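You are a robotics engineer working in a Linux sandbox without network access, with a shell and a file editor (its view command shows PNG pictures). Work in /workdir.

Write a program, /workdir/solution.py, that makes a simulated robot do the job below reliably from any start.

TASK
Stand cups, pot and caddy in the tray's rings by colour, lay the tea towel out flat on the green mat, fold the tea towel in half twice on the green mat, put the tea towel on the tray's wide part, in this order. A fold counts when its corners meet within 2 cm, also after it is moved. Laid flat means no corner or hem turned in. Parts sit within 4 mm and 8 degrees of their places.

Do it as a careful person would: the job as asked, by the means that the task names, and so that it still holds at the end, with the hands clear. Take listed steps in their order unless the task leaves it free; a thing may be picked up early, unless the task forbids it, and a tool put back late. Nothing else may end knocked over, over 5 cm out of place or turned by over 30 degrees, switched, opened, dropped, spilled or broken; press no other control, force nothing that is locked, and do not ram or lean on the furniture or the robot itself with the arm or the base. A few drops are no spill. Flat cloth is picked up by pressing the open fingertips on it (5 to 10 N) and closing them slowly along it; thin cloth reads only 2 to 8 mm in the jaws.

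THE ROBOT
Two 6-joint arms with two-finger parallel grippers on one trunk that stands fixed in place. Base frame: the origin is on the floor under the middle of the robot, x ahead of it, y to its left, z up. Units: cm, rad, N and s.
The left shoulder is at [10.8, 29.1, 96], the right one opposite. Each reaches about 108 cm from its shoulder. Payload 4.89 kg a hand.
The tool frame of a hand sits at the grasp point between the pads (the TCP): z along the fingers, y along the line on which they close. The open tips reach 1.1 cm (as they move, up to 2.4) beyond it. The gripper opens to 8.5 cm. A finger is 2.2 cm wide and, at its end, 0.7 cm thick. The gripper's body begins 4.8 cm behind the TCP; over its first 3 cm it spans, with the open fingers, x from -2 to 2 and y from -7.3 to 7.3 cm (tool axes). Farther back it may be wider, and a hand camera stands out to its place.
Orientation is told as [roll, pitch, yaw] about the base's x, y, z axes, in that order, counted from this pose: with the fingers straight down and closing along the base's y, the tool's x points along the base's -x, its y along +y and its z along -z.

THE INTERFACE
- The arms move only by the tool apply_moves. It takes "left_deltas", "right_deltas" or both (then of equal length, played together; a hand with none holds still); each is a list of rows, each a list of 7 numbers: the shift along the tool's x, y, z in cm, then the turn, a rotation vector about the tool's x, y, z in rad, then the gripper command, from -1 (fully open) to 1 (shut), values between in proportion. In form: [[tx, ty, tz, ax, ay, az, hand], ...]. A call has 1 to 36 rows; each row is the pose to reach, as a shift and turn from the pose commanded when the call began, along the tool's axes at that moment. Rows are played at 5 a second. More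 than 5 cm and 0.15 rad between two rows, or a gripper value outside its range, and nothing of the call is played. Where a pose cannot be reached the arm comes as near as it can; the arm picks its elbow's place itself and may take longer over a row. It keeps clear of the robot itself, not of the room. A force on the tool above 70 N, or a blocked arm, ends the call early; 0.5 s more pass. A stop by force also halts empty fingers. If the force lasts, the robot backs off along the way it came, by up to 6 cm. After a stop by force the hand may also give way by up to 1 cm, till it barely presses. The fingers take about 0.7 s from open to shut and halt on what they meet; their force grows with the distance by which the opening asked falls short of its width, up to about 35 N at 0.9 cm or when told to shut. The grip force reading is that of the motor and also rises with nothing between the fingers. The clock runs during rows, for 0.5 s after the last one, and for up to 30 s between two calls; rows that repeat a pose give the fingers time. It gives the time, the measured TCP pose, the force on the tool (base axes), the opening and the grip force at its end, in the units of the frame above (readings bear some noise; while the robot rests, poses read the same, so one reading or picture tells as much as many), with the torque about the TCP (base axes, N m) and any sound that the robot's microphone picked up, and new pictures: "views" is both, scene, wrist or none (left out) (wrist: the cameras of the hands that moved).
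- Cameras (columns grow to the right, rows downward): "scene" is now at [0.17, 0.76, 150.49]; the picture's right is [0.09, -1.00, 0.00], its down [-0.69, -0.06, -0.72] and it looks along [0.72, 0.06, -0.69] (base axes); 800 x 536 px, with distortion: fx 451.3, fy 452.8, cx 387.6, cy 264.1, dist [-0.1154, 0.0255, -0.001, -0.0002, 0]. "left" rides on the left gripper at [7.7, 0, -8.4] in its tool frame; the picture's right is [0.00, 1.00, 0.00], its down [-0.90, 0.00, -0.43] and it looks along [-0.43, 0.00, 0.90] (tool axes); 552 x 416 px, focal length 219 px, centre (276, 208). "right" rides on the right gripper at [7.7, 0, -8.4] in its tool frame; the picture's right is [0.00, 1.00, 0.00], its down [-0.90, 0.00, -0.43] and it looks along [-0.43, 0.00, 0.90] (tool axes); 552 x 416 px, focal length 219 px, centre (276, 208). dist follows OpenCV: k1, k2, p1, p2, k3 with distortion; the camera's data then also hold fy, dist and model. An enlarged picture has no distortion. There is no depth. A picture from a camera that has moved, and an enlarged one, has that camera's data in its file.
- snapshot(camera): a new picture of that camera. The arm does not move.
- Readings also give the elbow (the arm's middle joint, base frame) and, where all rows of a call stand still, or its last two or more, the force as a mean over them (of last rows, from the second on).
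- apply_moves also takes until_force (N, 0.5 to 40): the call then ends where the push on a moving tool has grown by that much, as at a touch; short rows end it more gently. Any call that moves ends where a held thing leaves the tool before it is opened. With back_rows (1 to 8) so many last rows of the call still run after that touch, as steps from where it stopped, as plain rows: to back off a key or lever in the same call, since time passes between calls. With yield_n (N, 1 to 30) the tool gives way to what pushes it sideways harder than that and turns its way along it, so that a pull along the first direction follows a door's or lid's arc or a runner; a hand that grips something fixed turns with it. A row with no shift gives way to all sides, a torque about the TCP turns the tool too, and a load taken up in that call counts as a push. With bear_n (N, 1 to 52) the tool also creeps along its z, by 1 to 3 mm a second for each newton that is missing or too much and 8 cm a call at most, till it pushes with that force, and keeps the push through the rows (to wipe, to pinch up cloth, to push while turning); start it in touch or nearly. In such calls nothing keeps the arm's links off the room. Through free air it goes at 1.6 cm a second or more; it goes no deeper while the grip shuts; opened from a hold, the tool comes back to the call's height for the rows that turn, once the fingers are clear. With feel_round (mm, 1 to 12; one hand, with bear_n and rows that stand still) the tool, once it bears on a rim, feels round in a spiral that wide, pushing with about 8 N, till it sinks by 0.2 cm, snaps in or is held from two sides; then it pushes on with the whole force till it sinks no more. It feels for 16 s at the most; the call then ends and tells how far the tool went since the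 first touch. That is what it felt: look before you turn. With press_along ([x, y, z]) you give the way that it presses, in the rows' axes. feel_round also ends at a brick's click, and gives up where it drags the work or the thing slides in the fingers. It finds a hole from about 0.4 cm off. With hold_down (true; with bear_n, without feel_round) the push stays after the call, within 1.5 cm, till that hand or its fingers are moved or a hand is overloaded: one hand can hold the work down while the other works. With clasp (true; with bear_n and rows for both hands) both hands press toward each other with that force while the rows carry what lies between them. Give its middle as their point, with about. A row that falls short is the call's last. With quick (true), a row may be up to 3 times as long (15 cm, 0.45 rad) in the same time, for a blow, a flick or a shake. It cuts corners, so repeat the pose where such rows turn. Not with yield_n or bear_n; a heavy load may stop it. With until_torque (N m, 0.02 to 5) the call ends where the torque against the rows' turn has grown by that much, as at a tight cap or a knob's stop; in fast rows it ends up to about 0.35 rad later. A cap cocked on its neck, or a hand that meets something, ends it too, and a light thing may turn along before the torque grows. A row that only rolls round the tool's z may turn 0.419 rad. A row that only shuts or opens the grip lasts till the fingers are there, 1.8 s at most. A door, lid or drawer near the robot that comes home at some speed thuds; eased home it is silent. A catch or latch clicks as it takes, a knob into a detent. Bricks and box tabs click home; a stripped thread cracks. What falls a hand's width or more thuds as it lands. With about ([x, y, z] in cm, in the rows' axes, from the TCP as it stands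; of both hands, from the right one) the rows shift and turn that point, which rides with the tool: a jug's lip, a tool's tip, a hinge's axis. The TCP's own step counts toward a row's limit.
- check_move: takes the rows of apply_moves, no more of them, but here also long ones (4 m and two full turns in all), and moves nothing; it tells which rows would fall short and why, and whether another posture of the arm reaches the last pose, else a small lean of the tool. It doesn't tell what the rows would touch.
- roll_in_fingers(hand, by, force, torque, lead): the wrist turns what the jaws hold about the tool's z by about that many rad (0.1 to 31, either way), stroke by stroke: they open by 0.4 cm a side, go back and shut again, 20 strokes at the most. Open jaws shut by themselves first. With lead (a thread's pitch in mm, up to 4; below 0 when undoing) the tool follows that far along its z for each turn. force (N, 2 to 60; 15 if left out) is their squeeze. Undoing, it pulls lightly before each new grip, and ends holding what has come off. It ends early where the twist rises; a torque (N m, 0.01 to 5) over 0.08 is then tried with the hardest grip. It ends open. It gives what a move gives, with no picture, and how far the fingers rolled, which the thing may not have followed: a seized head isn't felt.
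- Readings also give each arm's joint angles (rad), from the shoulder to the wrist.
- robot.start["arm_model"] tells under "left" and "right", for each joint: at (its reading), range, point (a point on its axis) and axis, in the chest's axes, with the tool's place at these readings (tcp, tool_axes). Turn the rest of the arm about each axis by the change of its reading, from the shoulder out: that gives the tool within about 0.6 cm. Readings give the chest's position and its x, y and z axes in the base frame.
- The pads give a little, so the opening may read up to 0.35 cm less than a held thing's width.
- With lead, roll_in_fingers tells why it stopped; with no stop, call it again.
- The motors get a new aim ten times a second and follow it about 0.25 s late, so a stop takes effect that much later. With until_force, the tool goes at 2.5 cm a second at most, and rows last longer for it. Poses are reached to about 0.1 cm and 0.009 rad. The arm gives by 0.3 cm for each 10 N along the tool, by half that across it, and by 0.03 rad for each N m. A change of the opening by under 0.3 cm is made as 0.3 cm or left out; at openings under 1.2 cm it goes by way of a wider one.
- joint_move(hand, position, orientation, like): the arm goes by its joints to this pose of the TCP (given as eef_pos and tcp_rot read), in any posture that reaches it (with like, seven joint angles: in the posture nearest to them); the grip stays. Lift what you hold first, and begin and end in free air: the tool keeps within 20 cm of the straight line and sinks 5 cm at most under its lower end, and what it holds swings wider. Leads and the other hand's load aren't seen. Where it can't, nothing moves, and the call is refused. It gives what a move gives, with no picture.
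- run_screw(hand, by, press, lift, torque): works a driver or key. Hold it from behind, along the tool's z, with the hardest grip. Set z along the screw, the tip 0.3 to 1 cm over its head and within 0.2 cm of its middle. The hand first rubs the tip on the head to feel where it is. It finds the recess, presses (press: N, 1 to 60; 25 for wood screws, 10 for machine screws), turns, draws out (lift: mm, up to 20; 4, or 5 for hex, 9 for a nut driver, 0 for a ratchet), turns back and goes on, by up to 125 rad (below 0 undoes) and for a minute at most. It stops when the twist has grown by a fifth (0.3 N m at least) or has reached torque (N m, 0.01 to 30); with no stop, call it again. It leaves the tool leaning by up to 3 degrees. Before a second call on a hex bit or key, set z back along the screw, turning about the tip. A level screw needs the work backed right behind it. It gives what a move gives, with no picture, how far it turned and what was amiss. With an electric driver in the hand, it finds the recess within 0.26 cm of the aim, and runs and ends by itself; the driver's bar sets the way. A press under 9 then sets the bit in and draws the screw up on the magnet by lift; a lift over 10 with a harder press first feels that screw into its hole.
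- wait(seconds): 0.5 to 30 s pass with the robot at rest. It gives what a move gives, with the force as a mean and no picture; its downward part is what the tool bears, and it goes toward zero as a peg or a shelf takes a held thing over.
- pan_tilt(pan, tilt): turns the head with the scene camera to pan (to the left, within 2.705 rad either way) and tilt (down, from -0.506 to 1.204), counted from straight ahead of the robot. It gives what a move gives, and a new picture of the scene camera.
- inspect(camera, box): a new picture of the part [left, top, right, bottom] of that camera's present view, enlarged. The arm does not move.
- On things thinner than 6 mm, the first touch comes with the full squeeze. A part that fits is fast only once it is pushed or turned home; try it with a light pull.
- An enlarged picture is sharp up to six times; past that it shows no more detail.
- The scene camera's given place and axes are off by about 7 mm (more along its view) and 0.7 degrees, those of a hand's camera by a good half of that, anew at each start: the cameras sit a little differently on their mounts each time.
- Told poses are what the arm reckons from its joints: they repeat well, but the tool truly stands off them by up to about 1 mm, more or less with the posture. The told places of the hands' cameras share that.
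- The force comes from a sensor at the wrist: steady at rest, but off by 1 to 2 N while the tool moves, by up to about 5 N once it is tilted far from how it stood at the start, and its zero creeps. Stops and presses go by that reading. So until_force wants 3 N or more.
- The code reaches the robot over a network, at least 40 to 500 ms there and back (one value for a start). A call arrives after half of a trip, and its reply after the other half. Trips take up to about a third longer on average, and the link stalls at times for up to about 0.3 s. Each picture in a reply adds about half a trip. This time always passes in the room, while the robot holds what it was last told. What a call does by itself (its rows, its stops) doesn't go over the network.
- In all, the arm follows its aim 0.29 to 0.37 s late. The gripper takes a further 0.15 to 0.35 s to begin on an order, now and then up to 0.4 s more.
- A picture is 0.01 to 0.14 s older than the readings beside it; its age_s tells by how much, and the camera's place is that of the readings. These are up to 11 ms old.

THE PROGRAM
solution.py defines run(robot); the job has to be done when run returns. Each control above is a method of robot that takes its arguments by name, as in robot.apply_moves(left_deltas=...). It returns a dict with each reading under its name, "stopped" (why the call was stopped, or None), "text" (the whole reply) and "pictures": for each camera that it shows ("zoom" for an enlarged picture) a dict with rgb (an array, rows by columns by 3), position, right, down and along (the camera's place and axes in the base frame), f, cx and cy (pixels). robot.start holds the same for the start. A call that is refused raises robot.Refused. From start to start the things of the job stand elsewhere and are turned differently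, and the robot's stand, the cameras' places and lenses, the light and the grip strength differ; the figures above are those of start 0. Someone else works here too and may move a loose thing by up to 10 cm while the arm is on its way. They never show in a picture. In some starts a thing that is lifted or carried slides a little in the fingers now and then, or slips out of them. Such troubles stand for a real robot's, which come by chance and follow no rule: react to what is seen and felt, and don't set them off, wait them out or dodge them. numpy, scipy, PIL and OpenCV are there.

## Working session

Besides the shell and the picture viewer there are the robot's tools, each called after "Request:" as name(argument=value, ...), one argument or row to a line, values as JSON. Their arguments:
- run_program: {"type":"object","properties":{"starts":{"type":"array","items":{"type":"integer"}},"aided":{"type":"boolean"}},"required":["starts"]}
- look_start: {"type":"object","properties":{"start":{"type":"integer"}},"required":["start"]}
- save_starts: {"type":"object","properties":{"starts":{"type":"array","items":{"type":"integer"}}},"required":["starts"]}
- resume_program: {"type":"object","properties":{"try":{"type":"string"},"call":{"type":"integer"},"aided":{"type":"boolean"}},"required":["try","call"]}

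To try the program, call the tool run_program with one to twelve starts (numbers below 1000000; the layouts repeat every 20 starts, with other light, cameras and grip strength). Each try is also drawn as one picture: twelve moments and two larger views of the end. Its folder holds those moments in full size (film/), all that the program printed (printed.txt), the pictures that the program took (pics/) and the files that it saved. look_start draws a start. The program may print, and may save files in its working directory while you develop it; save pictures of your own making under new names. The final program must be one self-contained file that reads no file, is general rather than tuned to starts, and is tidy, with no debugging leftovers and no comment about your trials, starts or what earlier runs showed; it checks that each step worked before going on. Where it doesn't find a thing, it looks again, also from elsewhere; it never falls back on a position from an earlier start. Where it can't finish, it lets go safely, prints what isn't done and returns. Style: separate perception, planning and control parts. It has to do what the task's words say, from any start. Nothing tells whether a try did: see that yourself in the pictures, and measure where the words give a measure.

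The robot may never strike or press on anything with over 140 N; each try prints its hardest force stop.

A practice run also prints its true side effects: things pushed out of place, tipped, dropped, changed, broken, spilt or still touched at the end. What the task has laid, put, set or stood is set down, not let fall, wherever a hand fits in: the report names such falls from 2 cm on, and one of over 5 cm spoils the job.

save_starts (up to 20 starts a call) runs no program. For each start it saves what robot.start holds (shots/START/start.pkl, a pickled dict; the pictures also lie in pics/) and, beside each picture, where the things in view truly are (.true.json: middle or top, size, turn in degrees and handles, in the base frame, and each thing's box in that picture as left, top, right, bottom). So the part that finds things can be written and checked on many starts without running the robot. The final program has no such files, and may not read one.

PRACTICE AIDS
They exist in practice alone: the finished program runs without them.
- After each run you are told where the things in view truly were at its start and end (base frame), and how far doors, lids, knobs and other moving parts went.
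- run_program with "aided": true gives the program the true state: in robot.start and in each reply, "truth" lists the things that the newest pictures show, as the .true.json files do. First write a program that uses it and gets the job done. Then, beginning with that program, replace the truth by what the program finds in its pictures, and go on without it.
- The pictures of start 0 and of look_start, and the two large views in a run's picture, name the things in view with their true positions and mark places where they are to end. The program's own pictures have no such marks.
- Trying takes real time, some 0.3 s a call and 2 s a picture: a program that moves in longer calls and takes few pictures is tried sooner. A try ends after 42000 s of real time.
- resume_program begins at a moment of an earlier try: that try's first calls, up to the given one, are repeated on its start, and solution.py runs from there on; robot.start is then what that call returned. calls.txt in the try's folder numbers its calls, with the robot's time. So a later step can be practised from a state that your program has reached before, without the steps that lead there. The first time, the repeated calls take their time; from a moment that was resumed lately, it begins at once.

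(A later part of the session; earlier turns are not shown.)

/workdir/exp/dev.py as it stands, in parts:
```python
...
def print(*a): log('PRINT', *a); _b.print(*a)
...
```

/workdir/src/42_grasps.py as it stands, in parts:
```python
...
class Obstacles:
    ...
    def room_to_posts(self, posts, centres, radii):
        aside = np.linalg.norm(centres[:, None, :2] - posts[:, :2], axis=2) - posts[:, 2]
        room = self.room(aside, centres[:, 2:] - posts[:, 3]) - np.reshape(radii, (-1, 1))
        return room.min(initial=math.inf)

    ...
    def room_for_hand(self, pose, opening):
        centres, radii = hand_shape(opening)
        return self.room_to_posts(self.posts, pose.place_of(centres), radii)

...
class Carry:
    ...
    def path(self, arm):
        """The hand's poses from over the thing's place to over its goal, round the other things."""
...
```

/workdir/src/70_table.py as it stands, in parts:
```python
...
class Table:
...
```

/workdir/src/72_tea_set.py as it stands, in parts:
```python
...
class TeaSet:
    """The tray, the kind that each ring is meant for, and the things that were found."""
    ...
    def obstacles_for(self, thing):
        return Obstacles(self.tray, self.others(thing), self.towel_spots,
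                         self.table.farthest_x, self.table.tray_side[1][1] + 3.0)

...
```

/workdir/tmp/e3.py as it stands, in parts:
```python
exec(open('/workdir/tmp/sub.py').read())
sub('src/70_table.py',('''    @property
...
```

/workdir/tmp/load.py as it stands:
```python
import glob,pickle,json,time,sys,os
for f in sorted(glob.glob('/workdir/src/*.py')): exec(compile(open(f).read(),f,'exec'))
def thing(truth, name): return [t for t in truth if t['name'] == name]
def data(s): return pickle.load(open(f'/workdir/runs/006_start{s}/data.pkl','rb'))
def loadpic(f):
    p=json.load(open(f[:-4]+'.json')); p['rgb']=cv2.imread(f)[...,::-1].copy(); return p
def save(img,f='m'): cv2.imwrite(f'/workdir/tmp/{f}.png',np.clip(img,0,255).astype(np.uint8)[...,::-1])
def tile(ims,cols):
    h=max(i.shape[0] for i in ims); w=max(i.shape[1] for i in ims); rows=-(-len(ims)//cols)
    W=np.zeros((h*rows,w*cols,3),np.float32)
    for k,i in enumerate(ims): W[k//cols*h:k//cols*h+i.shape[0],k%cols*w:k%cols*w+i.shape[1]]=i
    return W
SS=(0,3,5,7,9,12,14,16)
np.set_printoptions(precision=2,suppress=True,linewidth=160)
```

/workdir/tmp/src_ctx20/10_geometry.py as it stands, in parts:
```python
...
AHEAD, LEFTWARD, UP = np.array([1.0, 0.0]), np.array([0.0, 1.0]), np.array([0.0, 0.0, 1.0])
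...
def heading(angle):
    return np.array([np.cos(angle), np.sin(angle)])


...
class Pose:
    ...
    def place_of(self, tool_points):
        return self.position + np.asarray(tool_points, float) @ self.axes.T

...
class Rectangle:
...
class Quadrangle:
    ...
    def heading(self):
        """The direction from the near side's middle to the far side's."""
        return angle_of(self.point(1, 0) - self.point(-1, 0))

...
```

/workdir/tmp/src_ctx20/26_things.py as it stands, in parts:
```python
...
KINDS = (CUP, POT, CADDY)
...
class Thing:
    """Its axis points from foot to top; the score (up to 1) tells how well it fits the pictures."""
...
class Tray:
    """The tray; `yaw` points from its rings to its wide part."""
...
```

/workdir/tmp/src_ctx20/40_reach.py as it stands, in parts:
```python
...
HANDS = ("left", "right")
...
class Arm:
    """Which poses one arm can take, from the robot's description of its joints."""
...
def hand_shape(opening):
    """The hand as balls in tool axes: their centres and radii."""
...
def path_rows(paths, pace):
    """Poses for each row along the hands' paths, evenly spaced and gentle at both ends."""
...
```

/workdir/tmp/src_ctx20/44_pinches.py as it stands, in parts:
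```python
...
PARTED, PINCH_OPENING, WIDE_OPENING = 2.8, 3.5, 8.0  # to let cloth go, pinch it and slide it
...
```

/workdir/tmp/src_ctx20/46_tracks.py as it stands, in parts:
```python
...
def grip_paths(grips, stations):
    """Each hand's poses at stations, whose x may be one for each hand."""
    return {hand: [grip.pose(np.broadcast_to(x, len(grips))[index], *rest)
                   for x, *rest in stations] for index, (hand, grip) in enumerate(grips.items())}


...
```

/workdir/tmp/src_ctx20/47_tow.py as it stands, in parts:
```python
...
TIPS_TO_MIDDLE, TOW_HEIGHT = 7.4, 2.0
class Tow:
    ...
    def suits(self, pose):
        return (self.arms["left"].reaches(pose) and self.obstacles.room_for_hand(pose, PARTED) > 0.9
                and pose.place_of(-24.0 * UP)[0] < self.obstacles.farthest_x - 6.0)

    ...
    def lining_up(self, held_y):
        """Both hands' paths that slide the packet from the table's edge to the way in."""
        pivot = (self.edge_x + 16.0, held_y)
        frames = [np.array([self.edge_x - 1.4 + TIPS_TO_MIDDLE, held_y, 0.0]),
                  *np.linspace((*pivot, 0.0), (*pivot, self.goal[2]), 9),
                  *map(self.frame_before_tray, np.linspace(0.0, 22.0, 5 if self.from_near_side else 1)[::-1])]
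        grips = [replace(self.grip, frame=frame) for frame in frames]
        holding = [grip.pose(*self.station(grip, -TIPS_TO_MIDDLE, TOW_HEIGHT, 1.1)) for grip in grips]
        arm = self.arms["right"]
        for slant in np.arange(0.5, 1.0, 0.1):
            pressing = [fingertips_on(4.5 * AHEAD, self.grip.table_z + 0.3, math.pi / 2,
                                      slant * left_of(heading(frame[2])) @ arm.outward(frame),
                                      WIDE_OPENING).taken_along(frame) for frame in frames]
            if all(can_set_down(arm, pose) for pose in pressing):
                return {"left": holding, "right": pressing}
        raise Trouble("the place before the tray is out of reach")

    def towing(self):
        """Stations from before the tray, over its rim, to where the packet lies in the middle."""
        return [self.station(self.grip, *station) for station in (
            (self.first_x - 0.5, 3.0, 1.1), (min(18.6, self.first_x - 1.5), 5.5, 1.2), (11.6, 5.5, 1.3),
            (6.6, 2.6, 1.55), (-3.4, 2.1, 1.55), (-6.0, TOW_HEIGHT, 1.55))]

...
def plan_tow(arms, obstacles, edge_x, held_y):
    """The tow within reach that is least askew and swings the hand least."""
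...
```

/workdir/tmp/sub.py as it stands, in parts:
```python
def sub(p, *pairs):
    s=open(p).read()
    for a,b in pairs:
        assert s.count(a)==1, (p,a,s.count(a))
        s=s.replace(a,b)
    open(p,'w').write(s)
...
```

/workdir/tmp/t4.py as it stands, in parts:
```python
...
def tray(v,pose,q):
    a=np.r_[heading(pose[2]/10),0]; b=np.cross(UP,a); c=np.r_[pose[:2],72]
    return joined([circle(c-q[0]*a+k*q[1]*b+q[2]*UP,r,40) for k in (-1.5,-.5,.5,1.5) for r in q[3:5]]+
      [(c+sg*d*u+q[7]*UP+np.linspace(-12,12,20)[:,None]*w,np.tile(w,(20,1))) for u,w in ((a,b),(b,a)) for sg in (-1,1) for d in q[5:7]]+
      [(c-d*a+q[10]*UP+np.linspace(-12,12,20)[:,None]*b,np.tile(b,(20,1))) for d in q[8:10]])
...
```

View /workdir/tmp/m.png

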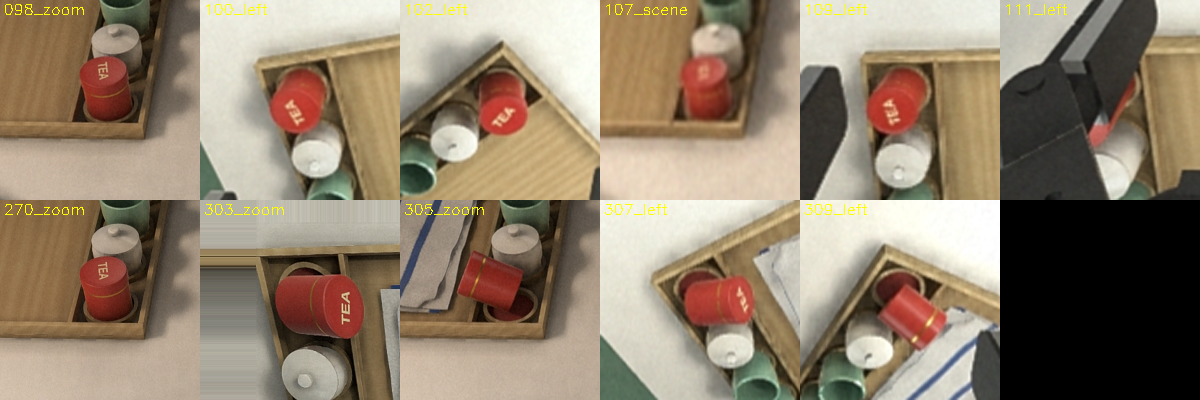

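```bash
cd /workdir; cat src/40_reach.py src/42_grasps.py
```

```text
# ======================================================================================
# Planning: what the arms reach, and the hand's shape
# ======================================================================================

HANDS = ("left", "right")
CAMERA_PLACE = np.array([7.7, 0.0, -8.4])
CAMERA_AXES = np.array([[0.0, 1.0, 0.0], [-0.903, 0.0, -0.43], [-0.43, 0.0, 0.903]])
CAMERA_AIM = np.array([-0.243, 0.0, 0.97])
FINGER_HALF_WIDTH, FINGER_THICKNESS = 1.1, 0.75
NEAREST_TIP_X = 46.0  # any nearer, and a hand that points ahead has its wrist at the trunk


class Trouble(Exception):
    """A step cannot go on as it was planned."""


class Arm:
    """Which poses one arm can take, from the robot's description of its joints."""

    def __init__(self, start, hand):
        model = start["arm_model"][hand]
        points, axes = np.array(model["point"], float), np.array(model["axis"], float)
        tcp, fingers = np.array(model["tcp"], float), np.array(model["tool_axes"][2], float)
        links = np.diff(points[[1, 3, 4]], axis=0)
        self.base = points[0] + start["chest position"]
        self.span = np.linalg.norm(np.cross(links, axes[1]), axis=1).sum()
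        self.wrist_length = abs((points[6] - points[5]) @ axes[5])
        self.hand_length = (tcp - points[5]) @ fingers
        self.side_offset = (tcp - self.hand_length * fingers - points[0]) @ axes[1]
        self.roll_limit = model["range"][6][1] - 0.15
        self.turns_yaw = np.array([axes[0, 2], 0, 0, 0, 0, 0, axes[6, 2]])

    def rough_yaw(self, joint_angles):
        """The hand's yaw with its whole turns, which the orientation alone doesn't tell."""
        return float(self.turns_yaw @ joint_angles)

    def outward(self, place):
        return unit(place[:2] - self.base[:2])

    def wrist_at(self, pose):
        """Where the forearm meets the wrist, and the azimuth at which the arm reaches out."""
        fingers = pose.axes[:, 2]
        wrist = pose.position - self.hand_length * fingers
        offset = wrist - self.base
        azimuth = angle_of(offset) - math.asin(self.side_offset / max(math.hypot(*offset[:2]), 20))
        return wrist - self.wrist_length * unit(np.cross(fingers, hinge_at(azimuth))), azimuth

    def reaches(self, pose, spare=1.2):
        forearm_end, azimuth = self.wrist_at(pose)
        stretch = np.linalg.norm(np.cross(forearm_end - self.base, hinge_at(azimuth)))
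        return stretch < self.span - spare and abs(pose.yaw - azimuth) < self.roll_limit

    def shape_at(self, pose, opening):
        """The hand and the wrist as balls: their centres and radii."""
        (centres, radii), (forearm_end, azimuth) = hand_shape(opening), self.wrist_at(pose)
        housing = forearm_end - np.outer((0.0, self.side_offset), hinge_at(azimuth))
        return np.vstack([pose.place_of(centres), housing]), np.r_[radii, 6.0, 6.0]

    def placing(self, tool_point, place, yaw, lean=(0.0, 0.0)):
        """The pose that puts a tool point at a place, leaned outward as far as that takes."""
        for extra in np.arange(0.0, 1.2, 0.04):
            pose = Pose.placing(tool_point, place, yaw, lean + extra * self.outward(place))
            if self.reaches(pose):
                return pose
        raise Trouble(f"{np.round(place)} is out of reach")

    def eased(self, pose):
        """The pose itself or, if it is a little too far, leaned outward about the fingertips."""
        if self.reaches(pose, 0.7):
            return pose
        return self.placing(SHUT_TIP, pose.place_of(SHUT_TIP), pose.yaw, pose.lean)

    def viewpoint(self, target, standoff, yaw=0.0, tilt=0.0, lean=(0.0, 0.0)):
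        """A pose from which the hand's camera has the target in view, clear of the fingers."""
        return self.placing(CAMERA_PLACE + standoff * CAMERA_AIM, target, yaw, tilt * heading(yaw) + lean)


def hinge_at(azimuth):
    """The direction of the shoulder's and the elbow's axes."""
    return at_height(left_of(heading(azimuth)), 0.0)


def tip_reach(opening):
    """How far the fingertips stand out beyond the TCP."""
    return math.sqrt(5.7 ** 2 - (opening / 2 - 0.5) ** 2) - 3.3


SHUT_TIP = tip_reach(0.0) * UP


@functools.lru_cache
def hand_shape(opening):
    """The hand as balls in tool axes: their centres and radii."""
    tip, inner = tip_reach(opening), opening / 2
    balls = [(x, side * (inner + y), tip - back, 0.0) for side in (-1, 1)
             for x in (-FINGER_HALF_WIDTH, 0.0, FINGER_HALF_WIDTH)
             for y in (0.0, FINGER_THICKNESS) for back in (0.0, 1.2, 2.4, 3.6)]
    balls += [(x, side * (inner + y), tip - back, 0.7) for side in (-1, 1) for x in (-0.7, 0.7)
              for y, back in ((1.0, 4.4), (1.8, 5.4), (2.4, 6.8))]
    balls += [(0.0, y, -6.8, 2.0) for y in np.linspace(-inner - 1, inner + 1, 5)]
    balls += [(0.0, 0.0, z, 4.2) for z in (-11.0, -15.0, -19.0)] + [(0.0, 0.0, -24.0, 6.0)]
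    balls += [(CAMERA_PLACE[0], y, CAMERA_PLACE[2] - 1.0, 2.8) for y in (-1.0, 1.0)]
    balls = np.array(balls)
    return balls[:, :3], balls[:, 3]


def path_rows(paths, pace):
    """Poses for each row along the hands' paths, evenly spaced and gentle at both ends."""
    rows = {hand: [] for hand in paths}
    legs = len(next(iter(paths.values()))) - 1
    for leg in range(legs):
        ends = {hand: path[leg:leg + 2] for hand, path in paths.items()}
        count = math.ceil(max(max(distance(a.position, b.position) / pace, a.turn_to(b) / 0.14)
                              for a, b in ends.values()) + 1e-6)
        marks = list(np.arange(1.0, count + 1))
        if count > 1:
            marks = [0.4] * (leg == 0) + marks[:-1] + [count - 0.4] * (leg == legs - 1) + marks[-1:]
        for hand, (a, b) in ends.items():
            rows[hand] += [a.toward(b, mark / count) for mark in marks]
    return rows


# ======================================================================================
# Planning: how to carry a round thing
# ======================================================================================

PAD_POINT = np.array([0.0, 0.0, 0.9])
CARRY_HEIGHT = 7.2
PICK_GAP, RELEASE_GAP, SQUEEZE = 1.6, 0.6, 0.7


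@dataclass
class Grasp:
    """How a thing sits in the jaws: its middle in tool axes, and the angle about the closing line
    by which the fingers lean from its axis."""
    middle: np.ndarray
    lean: float

    @classmethod
    def planned(cls, kind, lean, shallow):
        """Pads at about half height, with the fingertips well above the thing's foot."""
        sine, cosine = math.sin(lean), math.cos(lean)
        above_middle = 1.95 + cosine + FINGER_HALF_WIDTH * abs(sine) - kind.height / 2
        return cls(PAD_POINT + shallow * UP + above_middle * np.array([sine, 0.0, cosine]), lean)

    @classmethod
    def seen(cls, thing, pose):
        x, _, z = -thing.axis @ pose.axes
        return cls((thing.middle - pose.position) @ pose.axes, math.atan2(x, z))

    def held(self, kind, pose):
        """The thing that a hand at this pose holds."""
        return Thing.around(kind, pose.place_of(self.middle),
                            -pose.axes @ (math.sin(self.lean), 0.0, math.cos(self.lean)))

    def pose(self, thing, spin):
        """The pose of a hand that holds the thing; spin is its yaw, were the thing upright."""
        axes = turn(thing.tilt * unit(np.cross(UP, thing.axis))) @ Pose(UP, spin, self.lean * heading(spin)).axes
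        return Pose.from_axes(thing.middle - axes @ self.middle, axes, spin)


def drawn_up(pose, height):
    """The pose raised in the plane of its jaws, so that they slide off what is between them."""
    way = UP - pose.axes[2, 1] * pose.axes[:, 1]
    return pose.shifted(height * way / way[2])


class Obstacles:
    """The tray, the things and the heaped towel; the window sill beyond farthest_x, and whatever
    may stand on the table beyond farthest_y."""

    def __init__(self, tray, things, towel_spots, farthest_x, farthest_y):
        self.tray, self.farthest_x, self.farthest_y = tray, farthest_x, farthest_y
        self.posts = np.array([[*(thing.middle + step * thing.axis)[:2], thing.kind.radius, thing.top_z]
                               for thing in things for step in (-1.6, 1.6)]).reshape(-1, 4)
        self.soft_posts = np.array([[*spot, 1.5, tray.table_z + 5.0]
                                    for spot in towel_spots]).reshape(-1, 4)

    @staticmethod
    def room(aside, above):
        return np.hypot(np.maximum(aside, 0), np.maximum(above, 0)) + np.minimum(
            np.maximum(aside, above), 0)

    def room_to_posts(self, posts, centres, radii):
        aside = np.linalg.norm(centres[:, None, :2] - posts[:, :2], axis=2) - posts[:, 2]
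        room = self.room(aside, centres[:, 2:] - posts[:, 3]) - np.reshape(radii, (-1, 1))
        return room.min(initial=math.inf)

    def room_round(self, spots, radius, posts=None):
        """How near something of that radius at any of the spots comes to a thing, seen from above."""
        return self.room_to_posts(self.posts if posts is None else posts,
                                  at_height(np.atleast_2d(spots), 0.0), radius)

    def carried(self, thing):
        """The thing at the height at which it is carried over them."""
        return thing.lifted_to(self.tray.table_z + CARRY_HEIGHT)

    def room_for_hand(self, pose, opening):
        centres, radii = hand_shape(opening)
        return self.room_to_posts(self.posts, pose.place_of(centres), radii)

    def leave_room_for(self, pinch):
        """Whether a hand that pinches cloth is clear of the things and of the tray's walls."""
        return (self.tray.room_to_walls(pinch.spot) > pinch.opening / 2 + 1.3
                and self.room_for_hand(pinch.pose, pinch.opening) > 0.5)

    def crowding(self, centres, radii):
        """A cost for how near some balls come to anything; infinite where they would touch."""
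        heights = centres[:, 2] - self.tray.table_z
        to_walls = self.room(self.tray.room_to_walls(centres), heights - Tray.HEIGHT)
        to_ground = heights - Tray.FLOOR * (self.tray.footprint.margin(centres) > 0)
        to_sill = self.room(self.farthest_x - centres[:, 0], 15.0 - heights)
        to_beyond = self.room(self.farthest_y - centres[:, 1], heights - 13.0)
        to_flats = (np.min([to_walls, to_ground, to_sill, to_beyond], axis=0) - radii).min()
        to_things = self.room_to_posts(self.posts, centres, radii)
        if min(to_things, to_flats) < 0.25:
            return math.inf
        return (0.5 / min(to_things, 1.8) + 0.1 / min(to_flats, 0.6)
                + 0.15 * max(0.0, -self.room_to_posts(self.soft_posts, centres, radii)))


@dataclass
class Carry:
    """A thing's way to a goal: the grasp, and the hand's spin at either end."""
    thing: Thing
    goal: Thing
    obstacles: Obstacles
    grasp: Grasp
    pick_spin: float
    goal_spin: float
    cost: float = 0.0

    @property
    def way_back(self):
        return Carry(self.goal, self.thing, self.obstacles, self.grasp, self.goal_spin, self.pick_spin)

    def path(self, arm):
        """The hand's poses from over the thing's place to over its goal, round the other things."""
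        def pose_at(via):
            share = distance(first, via) / max(distance(first, via) + distance(via, last), 1.0)
            return start.toward(end, share).shifted(at_height(via - first - share * (last - first), 0.0))

        def cost(via):
            spots, pose = np.vstack([np.linspace(first, via, 16), np.linspace(via, last, 16)]), pose_at(via)
            overlap = max(0.0, 0.5 - self.obstacles.room_round(spots, self.thing.kind.radius))
            free = arm.reaches(pose) and self.obstacles.crowding(*arm.shape_at(pose, FULLY_OPEN)) < math.inf
            return distance(first, via) + distance(via, last) + 12.0 * overlap + 100.0 * (not free)

        start, end = (self.grasp.pose(self.obstacles.carried(thing), spin)
                      for thing, spin in ((self.thing, self.pick_spin), (self.goal, self.goal_spin)))
        first, last = self.thing.middle[:2], self.goal.middle[:2]
        return [start, pose_at(min((first + last) / 2 + square_of_shifts(18.0, 3.0)[:, :2], key=cost)), end]


def spin_costs(arm, grasp, thing, gap, obstacles):
    """The spins with which a hand can have that grasp on a thing and lift it, each with its cost."""
    rise = obstacles.carried(thing).foot[2] - thing.foot[2]
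    for spin in np.arange(-20, 21) * math.pi / 20 + math.remainder(angle_of(thing.axis), math.pi / 20):
        pose = grasp.pose(thing, spin)
        lean, roll = np.linalg.norm(pose.lean), abs(pose.axes[2, 1])
        if lean < 1.15 and roll < 0.6 and all(arm.reaches(drawn_up(pose, z), 1.5) for z in (0.0, rise)):
            cost = obstacles.crowding(*arm.shape_at(pose, 2 * thing.kind.radius + gap))
            if cost < math.inf:
                yield spin, cost + 0.6 * lean ** 2 + roll + 0.04 * abs(spin)


def plan_carry(arm, thing, goal, obstacles):
    """The cheapest way to bring a thing to a goal, or None."""
    def least_cost(lean, shallow):
        return 0.5 * shallow + 0.6 * sum((abs(lean) - end.tilt) ** 2 for end in (thing, goal))

    if obstacles.room_round(goal.middle, thing.kind.radius) < 0.0:
        return None
    best = None
    for lean, shallow in sorted(itertools.product(np.arange(-2.6, 2.61, 0.1), (0.0, 0.6)),
                                key=lambda pair: least_cost(*pair)):
        if least_cost(lean, shallow) > (best.cost - 0.9 if best else 2.5):
            break
        grasp = Grasp.planned(thing.kind, lean, shallow)
        ends = itertools.product(spin_costs(arm, grasp, thing, PICK_GAP, obstacles),
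                                 spin_costs(arm, grasp, goal, RELEASE_GAP, obstacles))
        best = cheapest([best] + [
            Carry(thing, goal, obstacles, grasp, first, last, 0.5 * shallow + a + b + 0.06 * abs(first - last))
            for (first, a), (last, b) in ends])
    return best


def cheapest(plans):
    return min(filter(None, plans), key=lambda plan: plan.cost, default=None)


def close_viewpoints(arm, thing, obstacles):
    """Up to three poses that show a thing from close by, each from another side."""
    poses = []
    for yaw in (-1.2, 0.0, 1.2):
        options = (arm.viewpoint(thing.middle, 24.0, yaw, 0.1, lean * AHEAD) for lean in (0.0, 0.3, 0.6))
        with contextlib.suppress(Trouble):
            poses += itertools.islice((pose for pose in options if obstacles.crowding(
                *arm.shape_at(pose, FULLY_OPEN)) < math.inf), 1)
    return poses


def plan_aside(arm, thing, spots, obstacles):
    """A way to stand a thing on the freest of some spots, or None. If the hand can't stand it up
    in one go, it lays it there with its foot pointing away, as it can take it best."""
    spot = max(spots, key=lambda spot: min(10.0, obstacles.room_round(spot, 0.0),
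                                           obstacles.room_round(spot, 0.0, obstacles.soft_posts)))
    standing, lying = (Thing.around(thing.kind, at_height(spot, 0.0), axis).lifted_to(obstacles.tray.table_z)
                       for axis in (UP, at_height(-arm.outward(spot), 0.0)))
    return plan_carry(arm, thing, standing, obstacles) or plan_carry(arm, thing, lying, obstacles)


def ring_order(arm, tray):
    """The rings along their row from the far end on, so that the hand needn't reach over any."""
    far_first = distance(tray.seat(0), arm.base) > distance(tray.seat(3), arm.base)
    return (0, 1, 2, 3) if far_first else (3, 2, 1, 0)
```

```bash
cd /workdir; cat > tmp/t111.py <<'E'
# clearance of both hands along the whole tow, for runs' saved states
exec(open('/workdir/tmp/load.py').read())
K={k.name:k for k in KINDS}
def setup(run):
    st=pickle.load(open(f'/workdir/runs/{run}/state.pkl','rb')); d=st['tea_set']
    arms={h:Arm(st['start'],h) for h in HANDS}; mat=Rectangle(**d['mat']); tb=Table(d['z'],mat,mat.centre[0]-29.0)
    ts=TeaSet(tb,Tray(**d['tray']),[K[n] for n in d['kinds']],[Thing(K[n],f,UP) for n,f in d['things']],d['spots'])
    return arms,tb,ts
def rooms(ob,path,op):
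    rows=path_rows({'a':path},0.7)['a']; r=[ob.room_for_hand(p,op) for p in rows]; k=int(np.argmin(r)); p=rows[k]
    c,rad=hand_shape(op); j=np.argmin([ob.room_to_posts(ob.posts,p.place_of(c[i:i+1]),rad[i:i+1]) for i in range(len(c))])
    return f"{r[k]:.1f} at {p.position} lean {p.lean} ball {c[j]}"
if __name__=='__main__':
  for run in sys.argv[1:]:
    run=os.path.basename(run)
    try: arms,tb,ts=setup(run)
    except Exception as e: print(run,'-'); continue
    ob=ts.obstacles_for(None); tow=plan_tow(arms,ob,tb.edge_x,-0.7); L=tow.lining_up(-0.7)
    print(run,'near' if tow.from_near_side else 'side',f'yaw {ts.tray.yaw:.2f}','| L',rooms(ob,L['left'],0.3),'| R',rooms(ob,L['right'],8.0)[:4],'| tow',rooms(ob,grip_paths({'l':tow.grip},tow.towing())['l'],0.3)[:4])
E
python3 tmp/t111.py runs/049_* runs/043_* runs/041_*
```

```text
049_start200 near yaw 4.70 | L 4.6 at [78.79 33.38 76.11] lean [-0.47  0.  ] ball [ 7.7  1.  -9.4] | R 16.6 | tow 5.3 
049_start201 side yaw -0.02 | L 9.2 at [77.75  6.77 76.14] lean [-0.01 -0.47] ball [  0.   0. -11.] | R 21.8 | tow 5.6 
049_start202 side yaw -0.02 | L 9.3 at [86.08  6.7  75.99] lean [ 0.15 -0.58] ball [  0.   0. -11.] | R 23.4 | tow 3.8 
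049_start203 near yaw 1.60 | L 1.8 at [71.3  25.4  76.17] lean [-0.47 -0.01] ball [ 0.7   2.55 -4.41] | R 12.6 | tow 10.1
049_start215 side yaw 0.04 | L 0.9 at [81.47  6.96 76.05] lean [ 0.08 -0.55] ball [-0.7   2.55 -4.41] | R 12.4 | tow 4.7 
049_start216 near yaw 1.39 | L 1.9 at [71.14 28.74 76.18] lean [-0.46  0.08] ball [ 0.7   2.55 -4.41] | R 12.7 | tow 10.0
049_start217 near yaw 4.69 | L 5.2 at [76.13 20.72 76.18] lean [-0.47  0.01] ball [ 7.7  1.  -9.4] | R 19.2 | tow 5.1 
049_start84 near yaw 1.74 | L 1.9 at [80.1  21.81 76.21] lean [-0.46 -0.08] ball [ 0.7   2.55 -4.41] | R 12.6 | tow 9.9 
049_start89 side yaw 0.05 | L 12.4 at [88.62  6.52 75.94] lean [ 0.24 -0.58] ball [  0.   0. -15.] | R 27.0 | tow 3.2 
049_start91 side yaw 0.07 | L 10.1 at [83.96  6.46 76.13] lean [ 0.19 -0.48] ball [  0.   0. -11.] | R 23.1 | tow 3.8 
049_start93 side yaw 6.23 | L 9.3 at [80.9   6.87 76.11] lean [ 0.03 -0.49] ball [  0.   0. -11.] | R 22.1 | tow 5.0 
049_start94 side yaw 3.28 | L 13.8 at [96.97  5.58 76.08] lean [ 0.13 -0.56] ball [  0.   0. -11.] | R 26.7 | tow 10.3
043_start84 -
043_start85 side yaw 0.13 | L 5.0 at [87.58  6.45 76.  ] lean [ 0.28 -0.52] ball [  0.   0. -11.] | R 17.1 | tow 3.2 
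043_start86 side yaw 0.02 | L 5.5 at [83.63  6.72 76.1 ] lean [ 0.11 -0.52] ball [  0.   0. -11.] | R 17.3 | tow 4.5 
043_start87 side yaw 0.06 | L 5.1 at [88.42  6.41 76.04] lean [ 0.29 -0.5 ] ball [  0.   0. -11.] | R 17.0 | tow 2.6 
043_start88 side yaw 6.24 | L 8.9 at [86.63  6.65 75.99] lean [ 0.14 -0.59] ball [  0.   0. -11.] | R 23.0 | tow 3.8 
043_start89 side yaw 0.03 | L 13.1 at [86.32  6.56 76.04] lean [ 0.22 -0.51] ball [  0.   0. -11.] | R 26.9 | tow 3.2 
043_start90 side yaw -0.01 | L 12.9 at [80.84  7.   76.03] lean [-0.   -0.55] ball [  0.   0. -11.] | R 27.3 | tow 5.7 
043_start91 side yaw 0.06 | L 10.1 at [83.94  6.47 76.12] lean [ 0.19 -0.48] ball [  0.   0. -11.] | R 23.0 | tow 3.8 
043_start92 side yaw 3.25 | L 14.8 at [91.17  5.42 76.15] lean [ 0.05 -0.47] ball [  0.   0. -11.] | R 27.3 | tow 10.0
043_start93 -
043_start94 -
043_start98 side yaw 0.01 | L 5.9 at [87.44  6.37 76.09] lean [ 0.27 -0.46] ball [  0.   0. -11.] | R 17.0 | tow 2.6 
041_start72 -
041_start73 -
041_start74 -
041_start75 -
041_start76 -
041_start77 -
041_start78 -
041_start79 -
041_start80 -
041_start81 -
041_start82 -
041_start83 -
```

```bash
cd /workdir; cat runs/049_start203/calls.txt | sed -n 284,303p | cut -c1-120; ls runs/049_start203/film runs/049_start216/film runs/049_start84/film; grep -n "t 5[789]" runs/049_start216/log.txt | head -3;  grep -n "STAGE put_on_tray" -A32 runs/049_start216/log.txt | grep real | cut -c1-200 | tail -14; grep -n "STAGE put_on_tray" -A32 runs/049_start84/log.txt | grep real | cut -c1-200 | tail -14;
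```

```text
284 692.2 s apply_moves
285 692.3 s snapshot
286 695.5 s apply_moves
287 695.6 s snapshot
288 698.7 s apply_moves
289 698.9 s snapshot
290 706.0 s apply_moves
291 706.1 s snapshot
292 709.7 s apply_moves
293 711.0 s apply_moves
294 713.1 s apply_moves
295 717.6 s apply_moves
296 717.7 s inspect
297 720.5 s apply_moves
298 720.6 s snapshot
299 723.5 s apply_moves
300 723.6 s snapshot
301 738.2 s apply_moves
302 738.3 s snapshot
303 741.5 s apply_moves
runs/049_start203/film:
00_0s.png
01_23s.png
02_72s.png
03_100s.png
04_127s.png
05_185s.png
06_237s.png
07_334s.png
08_417s.png
09_519s.png
10_738s.png
11_811s.png

runs/049_start216/film:
00_0s.png
01_29s.png
02_76s.png
03_101s.png
04_147s.png
05_186s.png
06_257s.png
07_324s.png
08_454s.png
09_565s.png
10_773s.png
11_844s.png

runs/049_start84/film:
00_0s.png
01_25s.png
02_72s.png
03_98s.png
04_123s.png
05_190s.png
06_261s.png
07_324s.png
08_402s.png
09_501s.png
10_651s.png
11_799s.png
331:236 real 1885 t 581.7 n16 l [82.3, 28.38, 90.55] [-0.01 -0.1  -1.2 ] F[-0.9, -0.7, 0.0] w8.48 g0.0 
333:238 real 1888 t 585.0 n12 l [82.67, 28.72, 90.77] [ 0.  -0.1  0. ] F[-0.6, 0.1, 0.0] w8.48 g0.0 
335:240 real 1891 t 588.3 n12 l [82.35, 29.17, 90.69] [ 0.01 -0.1   1.2 ] F[-0.5, -0.1, 0.4] w8.48 g0.0 
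296-210 real 1264 t 494.4 n13 l [46.8, -3.09, 74.49] [-0.92 -0.    1.57] F[0.6, 1.4, -1.1] w0.32 g43.7 
298-211 real 1312 t 499.2 n20 r [60.82, -3.77, 77.34] [ 0.   -0.49  1.57] F[1.3, 1.1, 0.4] w8.04 g0.0 
299-212 real 1331 t 501.1 n6 l [47.47, -3.1, 76.19] [-0.47  0.01  1.58] F[-0.3, 0.4, -0.6] w0.32 g44.7 r [60.54, -3.69, 74.33] [-0.   -0.49  1.57] F[0.2, 0.7, 0.3] w8.04 g0.0 
300-213 real 1351 t 502.9 n5 r [60.59, -3.4, 73.93] [-0.01 -0.49  1.58] F[0.3, -1.6, 7.5] w8.13 g3.2 
301-214 real 1419 t 508.5 n24 l [61.45, 3.66, 76.16] [-0.46  0.    0.59] F[0.3, -1.4, -1.3] w0.32 g43.9 r [67.87, -7.15, 73.99] [-0.01 -0.78  0.61] F[2.1, 2.2, 6.0] w8.04 g1.2 
302-215 real 1492 t 513.9 n23 l [72.95, 1.57, 76.22] [-0.47  0.   -0.99] F[0.9, -1.5, -1.7] w0.32 g43.4 r [62.28, -5.54, 73.6] [ 0.01 -0.   -0.99] F[1.7, -1.3, 7.0] w8.13 g2.9 
303-216 real 1504 t 514.8 n1 l [73.28, 0.95, 76.1] [-0.45  0.   -1.06] F[1.0, -1.3, -1.6] w0.32 g43.8 r [62.21, -5.4, 73.63] [ 0.03  0.04 -1.06] F[0.7, -0.7, 5.5] w8.13 g2.9 
304-217 real 1568 t 520.4 n24 l [71.49, 11.61, 76.18] [-0.41 -0.   -1.75] F[0.6, -1.1, -0.4] w0.32 g43.6 r [58.81, 13.23, 73.94] [ 0.    0.64 -1.76] F[0.8, -1.6, 5.8] w8.13 g2.1 
305-218 real 1634 t 525.9 n24 l [72.98, 38.22, 76.17] [-0.47 -0.   -1.75] F[0.4, -1.0, -1.0] w0.32 g43.9 r [59.78, 39.81, 74.0] [-0.    0.72 -1.75] F[-0.5, -0.6, 3.4] w8.13 g1.2 
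306-219 real 1656 t 527.9 n6 l [73.83, 43.55, 76.1] [-0.47  0.01 -1.75] F[0.5, -1.0, -0.8] w0.32 g43.4 r [61.07, 45.13, 73.97] [-0.    0.73 -1.76] F[-0.4, -1.6, 5.8] w8.13 g2.2 
307-220 real 1674 t 529.4 n7 r [61.0, 45.16, 79.35] [-0.    0.73 -1.76] F[0.4, 2.0, -0.5] w8.04 g0.1 stopped in row 4 (right hand): the held thing left the tool; the comma
308-221 real 1690 t 531.2 n5 r [61.06, 45.11, 88.02] [-0.    0.73 -1.76] F[1.2, 1.6, -1.2] w8.04 g0.0 
309-222 real 1740 t 536.2 n21 r [50.63, -45.41, 103.4] [ 0.04 -0.01 -0.08] F[0.8, 0.8, -0.1] w8.04 g0.0 
310-223 real 1752 t 537.3 n2 r [49.95, -50.02, 104.02] [-0.  0.  0.] F[0.6, -0.2, -0.8] w8.04 g0.0 
385-270 real 1924 t 726.8 n20 r [70.74, -1.19, 77.43] [-0.01 -0.4   1.57] F[-0.2, 1.0, -0.6] w8.0 g0.1 
386-271 real 1952 t 728.9 n6 l [57.68, -0.7, 76.26] [-0.47 -0.    1.57] F[0.8, -1.4, 0.7] w0.31 g29.9 r [70.64, -1.2, 74.34] [ 0.01 -0.4   1.57] F[0.3, 0.9, -0.1] w8.0 g0.1 
387-272 real 1980 t 730.8 n5 r [70.79, -0.95, 73.94] [-0.   -0.4   1.57] F[-0.6, -0.1, 6.5] w8.11 g2.6 
388-273 real 2052 t 736.6 n24 l [71.96, 6.49, 76.02] [-0.46  0.01  0.53] F[0.1, -1.5, -0.4] w0.31 g30.2 r [77.75, -4.83, 74.04] [-0.01 -0.69  0.54] F[1.1, 2.1, 7.2] w8.07 g2.1 
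389-274 real 2122 t 742.0 n23 l [83.41, 2.31, 76.44] [-0.24 -0.02 -1.18] F[-1.1, 1.1, 0.1] w0.31 g29.7 r [72.13, -2.53, 73.68] [ 0.02  0.1  -1.18] F[0.5, -0.6, 5.2] w8.15 g2.6 
390-275 real 2136 t 743.1 n1 l [83.46, 1.69, 76.35] [-0.2  -0.02 -1.25] F[-0.7, 1.0, 0.1] w0.31 g29.9 r [71.97, -2.25, 73.67] [ 0.02  0.14 -1.26] F[1.1, -0.1, 4.9] w8.15 g3.2 
391-276 real 2205 t 748.8 n24 l [79.73, 24.84, 76.17] [-0.47 -0.   -1.41] F[-3.4, 1.4, 3.7] w0.31 g29.3 r [66.93, 22.2, 73.98] [-0.    0.41 -1.41] F[0.1, -0.1, 4.5] w8.03 g2.0 
392-277 real 2243 t 752.1 n12 l [79.1, 36.96, 76.24] [-0.47 -0.   -1.41] F[-1.6, 2.0, 0.5] w0.31 g29.9 r [66.25, 34.32, 74.0] [ 0.    0.46 -1.4 ] F[1.0, -0.9, 5.6] w8.03 g2.6 
393-278 real 2257 t 753.4 n7 r [66.2, 34.39, 79.22] [ 0.    0.46 -1.41] F[0.0, 1.5, -0.6] w7.92 g0.0 stopped in row 4 (right hand): the held thing left the tool; the comma
394-279 real 2277 t 755.3 n5 r [66.27, 34.31, 88.09] [ 0.    0.46 -1.4 ] F[-0.2, 1.8, -0.5] w7.92 g0.1 
395-280 real 2326 t 760.4 n21 r [50.07, -50.02, 104.04] [-0.  0.  0.] F[-0.4, 0.5, -0.2] w7.92 g0.1 
396-281 real 2391 t 766.4 n26 l [102.23, 40.91, 76.45] [ 0.23 -0.   -1.4 ] F[-1.0, -0.6, 1.0] w0.31 g29.7 
397-282 real 2422 t 771.1 n19 l [106.24, 41.46, 76.22] [ 0.52  0.   -1.41] F[0.0, -1.4, 1.0] w2.85 g0.1 
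398-283 real 2428 t 773.0 n5 l [103.69, 40.97, 80.52] [ 0.52  0.   -1.41] F[0.5, -1.9, 0.6] w2.85 g0.1 
```

```bash
cd /workdir; python3 - <<'E'
import cv2,glob
f=sorted(glob.glob('runs/049_start203/film/*'))
print(f)
im=cv2.imread([x for x in f if x.endswith('.png')][9]); print(im.shape)
h,w=im.shape[:2]
cv2.imwrite('tmp/m.png',cv2.resize(im[int(h*.2):int(h*.65),int(w*.3):int(w*.75)],None,fx=3,fy=3,interpolation=cv2.INTER_CUBIC))
E
```

```text
['runs/049_start203/film/00_0s.png', 'runs/049_start203/film/01_23s.png', 'runs/049_start203/film/02_72s.png', 'runs/049_start203/film/03_100s.png', 'runs/049_start203/film/04_127s.png', 'runs/049_start203/film/05_185s.png', 'runs/049_start203/film/06_237s.png', 'runs/049_start203/film/07_334s.png', 'runs/049_start203/film/08_417s.png', 'runs/049_start203/film/09_519s.png', 'runs/049_start203/film/10_738s.png', 'runs/049_start203/film/11_811s.png']
(400, 640, 3)
```

View /workdir/tmp/m.png

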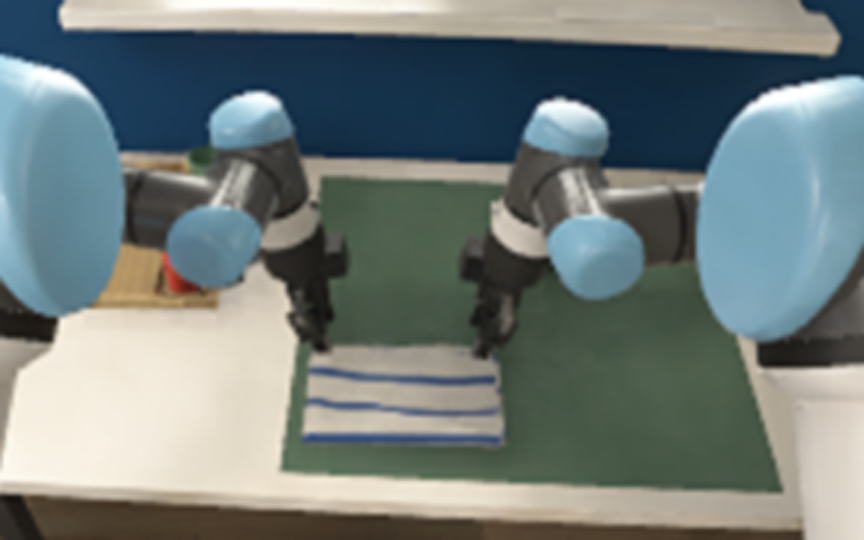

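```bash
cd /workdir; python3 - <<'E'
exec(open('/workdir/tmp/sub.py').read())
sub('src/40_reach.py',('''    balls += [(0.0, y, -6.8, 2.0) for y in np.linspace(-inner - 1, inner + 1, 5)]
''','''    balls += [(0.0, y, -6.8, 2.0) for y in np.linspace(-inner - 1, inner + 1, 5)]
    knuckle = (3.1, -9.0) + 3.2 * heading(0.58 - math.asin((inner - 0.55) / 5.75))
    balls += [(x, side * y, z, 0.9) for side in (-1, 1) for x in (-0.6, 0.6)
              for y, z in np.linspace(knuckle, (inner + 2.4, tip - 5.8), 3)]
'''))
sub('src/47_tow.py',('self.obstacles.room_for_hand(pose, PARTED) > 0.9','self.obstacles.room_for_hand(pose, PARTED) > 1.5'),
('''        frames = [np.array([self.edge_x - 1.4 + TIPS_TO_MIDDLE, held_y, 0.0]),
                  *np.linspace((*pivot, 0.0), (*pivot, self.goal[2]), 9),
                  *map(self.frame_before_tray, np.linspace(0.0, 22.0, 5 if self.from_near_side else 1)[::-1])]
''','''        asides = np.linspace(22.0, 0.0, 11) if self.from_near_side else [0.0]
        frames = [np.array([self.edge_x - 1.4 + TIPS_TO_MIDDLE, held_y, 0.0]),
                  *np.linspace((*pivot, 0.0), (*pivot, self.goal[2]), 9),
                  *map(self.frame_before_tray, asides)]
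'''))
E
python3 - <<'E'
exec(open('/workdir/tmp/load.py').read())
for o in (0,2.8,5,8.5):
    c,r=hand_shape(o); m=r==0.9; print(o,c[m][-3:])
E
python3 tmp/t111.py runs/049_* runs/043_start8[5-9]; ls tmp/t*.py | tr '\n' ' '; grep -l "plan_tow" tmp/t*.py; grep -l "plan_carry" tmp/t*.py
```

```text
0 [[ 0.6   5.6  -7.  ]
 [ 0.6   4.   -5.21]
 [ 0.6   2.4  -3.42]]
2.8 [[ 0.6   6.01 -7.66]
 [ 0.6   4.9  -5.57]
 [ 0.6   3.8  -3.47]]
5 [[ 0.6   6.21 -8.26]
 [ 0.6   5.56 -6.01]
 [ 0.6   4.9  -3.76]]
8.5 [[ 0.6   6.28 -9.38]
 [ 0.6   6.46 -7.09]
 [ 0.6   6.65 -4.81]]
049_start200 near yaw 4.70 | L 4.6 at [78.79 33.38 76.11] lean [-0.47  0.  ] ball [ 7.7  1.  -9.4] | R 16.6 | tow 5.3 
049_start201 side yaw -0.02 | L 6.8 at [77.07  6.83 76.14] lean [-0.01 -0.47] ball [-0.6   5.65 -7.06] | R 21.5 | tow 5.6 
049_start202 side yaw -0.02 | L 7.9 at [84.01  6.84 76.01] lean [ 0.15 -0.57] ball [-0.6   5.65 -7.06] | R 23.2 | tow 3.8 
049_start203 near yaw 1.60 | L 1.9 at [71.02 31.17 76.21] lean [-0.42 -0.01] ball [-0.6   5.65 -7.06] | R 12.4 | tow 10.1
049_start215 side yaw 0.04 | L -0.5 at [83.53  6.81 76.03] lean [ 0.08 -0.57] ball [ 0.6   4.1  -5.24] | R 12.1 | tow 4.7 
049_start216 near yaw 1.39 | L 1.9 at [71.92 33.91 76.25] lean [-0.39  0.07] ball [-0.6   5.65 -7.06] | R 12.5 | tow 10.0
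049_start217 near yaw 4.69 | L 5.2 at [76.13 20.72 76.18] lean [-0.47  0.01] ball [ 7.7  1.  -9.4] | R 18.8 | tow 5.1 
049_start84 near yaw 1.74 | L 1.9 at [79.04 27.49 76.25] lean [-0.42 -0.07] ball [-0.6   5.65 -7.06] | R 12.4 | tow 9.9 
049_start89 side yaw 0.05 | L 11.5 at [85.19  6.74 75.97] lean [ 0.24 -0.55] ball [-0.6   5.65 -7.06] | R 26.7 | tow 3.2 
049_start91 side yaw 0.07 | L 8.0 at [83.26  6.51 76.13] lean [ 0.19 -0.48] ball [-0.6   5.65 -7.06] | R 22.9 | tow 3.8 
049_start93 side yaw 6.23 | L 7.1 at [79.53  7.   76.11] lean [ 0.03 -0.49] ball [-0.6   5.65 -7.06] | R 21.8 | tow 5.0 
049_start94 side yaw 3.28 | L 13.5 at [96.97  5.58 76.08] lean [ 0.13 -0.56] ball [-0.6   5.65 -7.06] | R 26.3 | tow 10.3
043_start85 side yaw 0.13 | L 1.9 at [86.19  6.54 76.01] lean [ 0.28 -0.51] ball [-0.6   5.65 -7.06] | R 16.7 | tow 3.2 
043_start86 side yaw 0.02 | L 2.3 at [82.25  6.83 76.11] lean [ 0.11 -0.51] ball [-0.6   5.65 -7.06] | R 17.0 | tow 4.5 
043_start87 side yaw 0.06 | L 2.0 at [87.05  6.5  76.04] lean [ 0.29 -0.5 ] ball [-0.6   5.65 -7.06] | R 16.7 | tow 2.6 
043_start88 side yaw 6.24 | L 7.5 at [83.9   6.85 76.02] lean [ 0.14 -0.57] ball [-0.6   5.65 -7.06] | R 22.8 | tow 3.8 
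043_start89 side yaw 0.03 | L 11.7 at [84.23  6.72 76.05] lean [ 0.22 -0.51] ball [-0.6   5.65 -7.06] | R 26.6 | tow 3.2 
tmp/t1.py tmp/t10.py tmp/t100.py tmp/t101.py tmp/t102.py tmp/t103.py tmp/t104.py tmp/t105.py tmp/t106.py tmp/t107.py tmp/t108.py tmp/t109.py tmp/t11.py tmp/t110.py tmp/t111.py tmp/t12.py tmp/t13.py tmp/t14.py tmp/t2.py tmp/t3.py tmp/t4.py tmp/t5.py tmp/t6.py tmp/t7.py tmp/t70.py tmp/t71.py tmp/t72.py tmp/t8.py tmp/t80.py tmp/t81.py tmp/t82.py tmp/t83.py tmp/t84.py tmp/t85.py tmp/t86.py tmp/t87.py tmp/t88.py tmp/t89.py tmp/t9.py tmp/t90.py tmp/t91.py tmp/t92.py tmp/t93.py tmp/t94.py tmp/t95.py tmp/t96.py tmp/t97.py tmp/t98.py tmp/t99.py tmp/t_c35.py tmp/t_chk.py tmp/t_edge.py tmp/t_edge2.py tmp/t_k.py tmp/t_k2.py tmp/t_k3.py tmp/t_k4.py tmp/t_k5.py tmp/t_q.py tmp/t_q2.py tmp/t_reach.py tmp/t_sp.py tmp/t_tow.py tmp/t_towel.py tmp/t_z6.py tmp/t_z8.py tmp/t111.py
tmp/t_tow.py
tmp/t6.py
tmp/t87.py
tmp/t88.py
tmp/t95.py
```

```bash
cd /workdir; sed -n 1,75p src/26_things.py; cat tmp/t_tow.py | head -40; python3 - <<'E'
exec(open('/workdir/tmp/t111.py').read().split("if __name__")[0])
arms,tb,ts=setup('049_start203'); print(ts.obstacles_for(None).posts)
E
```

```text
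# ======================================================================================
# Perception: cups, pot, caddy and tray
# ======================================================================================

@dataclass(frozen=True)
class Kind:
    """A round thing: its body's profile, the circles seen on its top and the bands round its
    flank, all as (height, radius)."""
    name: str
    count: int
    has_colour: object
    height: float
    profile: tuple
    tops: tuple
    bands: tuple = ()

    @property
    def radius(self):
        return max(radius for _, radius in self.profile)


CUP = Kind("cup", 2, is_green, 5.2, ((0, 2.05), (0.6, 2.22), (2, 2.65), (3.5, 2.76), (5.13, 2.8)),
           ((5.13, 2.8), (5.13, 2.48)))
POT = Kind("pot", 1, is_white, 5.7,
           ((0, 2.33), (0.8, 2.55), (1.7, 2.68), (2.6, 2.72), (4.24, 2.62), (4.7, 1.6), (4.95, 0.5)),
           ((4.24, 2.62), (5.45, 0.61)), ((3.93, 2.58),))
CADDY = Kind("caddy", 1, is_red, 5.7, ((0, 2.33), (4.9, 2.45), (5.68, 2.45)),
             ((5.68, 2.45),), ((4.25, 2.45),))
KINDS = (CUP, POT, CADDY)


@dataclass(eq=False)
class Thing:
    """Its axis points from foot to top; the score (up to 1) tells how well it fits the pictures."""
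    kind: Kind
    foot: np.ndarray
    axis: np.ndarray
    score: float = 0.0

    @classmethod
    def around(cls, kind, middle, axis):
        return cls(kind, middle - kind.height / 2 * axis, axis)

    @property
    def middle(self):
        return self.foot + self.kind.height / 2 * self.axis

    @property
    def body(self):
        """A cloud of points on its flank."""
        return circles(self.foot, self.axis, self.kind.profile, 48)[0]

    @property
    def top_z(self):
        return max(self.body[:, 2].max(), self.foot[2] + self.kind.height * self.axis[2])

    @property
    def tilt(self):
        return math.acos(np.clip(self.axis[2], -1.0, 1.0))

    def overlaps(self, others):
        return any(distance(self.middle[:2], other.middle[:2]) < 4.2 for other in others)

    def lifted_to(self, z):
        """The thing with its lowest point at height z."""
        return self.moved((z - self.body[:, 2].min()) * UP)

    def moved(self, shift, rotation_vector=np.zeros(3)):
        """The thing after a shift and a turn about its middle."""
        return Thing.around(self.kind, self.middle + shift, turn(rotation_vector) @ self.axis)

    def outline(self, view):
        """Points and tangents of the edges that a camera sees on it."""
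src=open('/workdir/tmp/dry.py').read().split('for L in (map')[0]; exec(src)
import time
class OKv: is_folded_to=lambda *a: True
look_at_wide_part=lambda *a: OKv()
rng=np.random.default_rng(int(os.environ.get('SEED',0))); PERT=float(os.environ.get('PERT',0))
for L in (map(int,sys.argv[1:]) if len(sys.argv)>1 else range(20)):
    st=pickle.load(open(f'/workdir/shots/{L}/start.pkl','rb')); T={t['name']:t for f in glob.glob(f'/workdir/shots/{L}/pics/*scene*.true.json') for t in json.load(open(f))['things']}
    mat=[t for n,t in T.items() if 'mat' in n][0]; tr=T['tea tray']; m=np.array(mat['top'][:2])
    table=Table(72.0,Rectangle(m,LEFTWARD,54,52),mat['top'][0]-29); tray=Tray(np.array(tr['centre'][:2]),math.radians(tr['yaw']),72.0)
    if PERT: tray=Tray(np.minimum(m+rng.uniform((6,49.5),(13.5,54.5)),(97.5,99)),rng.integers(4)*math.pi/2+rng.uniform(-.175,.175),72.0)
    ts=TeaSet(table,tray,[CUP,CUP,POT,CADDY],[],np.zeros((0,2))); ts.things=[Thing(k,tray.seat(i),UP) for i,k in enumerate(ts.kinds)]
    OB=ts.obstacles_for(None); y0=min(table.left_y-12.8,0)
    def grip_closed_end(rig,table,packet,sw):
        g=FaceGrip(72.0,y0,sw,-1); take_hem(rig,{'left':g},hem_approach(table.edge_x,5.1,1.9,.33),85); f.report(''); return g
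    class PK:
        class quadrangle: point=lambda *a: (60,y0)
    f=Fake(st); rig=Rig(f); f.r['right_ft_force']=[0,0,8]; print(L,np.round(tray.centre),round(math.degrees(tray.yaw)),end=' ')
    try:
        t0=time.time(); tow=plan_tow(rig.arms,OB,table.edge_x,y0); lu=tow.lining_up(y0)
        tips=np.array([p.place_of(SHUT_TIP) for p in lu['left']]); fine=np.concatenate([np.linspace(a,b,20) for a,b in zip(tips,tips[1:])])
        rt=np.array([p.place_of((0,s*4.4,tip_reach(8))) for p in lu['right'][1:] for s in (-1,1)])
        print(f"{time.time()-t0:.1f}s ask {math.degrees(math.remainder(tow.goal[2]-tray.yaw,math.pi/2)):.0f} sw {tow.grip.swing:.2f} rl {max(np.linalg.norm(p.lean) for p in lu['right']):.2f} tray-tip {-tray.footprint.margin(fine).max():.1f} edge {rt[:,0].min()-table.edge_x:.1f} p",np.round([s[2] for s in tow.towing()]+[tow.letting_go()[-1][2]],2)[[0,5,6]],end=' ')
        put_on_tray(rig,table,ts,PK); print(f.report(''))
    except Exception as e: print(repr(e),[x.name for x in traceback.extract_tb(e.__traceback__)])
[[ 94.36  26.94   2.8   77.85]
 [ 94.36  26.94   2.8   77.85]
 [101.25  27.18   2.8   77.85]
 [101.25  27.18   2.8   77.85]
 [ 87.5   26.8    2.72  78.35]
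 [ 87.5   26.8    2.72  78.35]
 [ 80.43  26.54   2.45  78.35]
 [ 80.43  26.54   2.45  78.35]]
```

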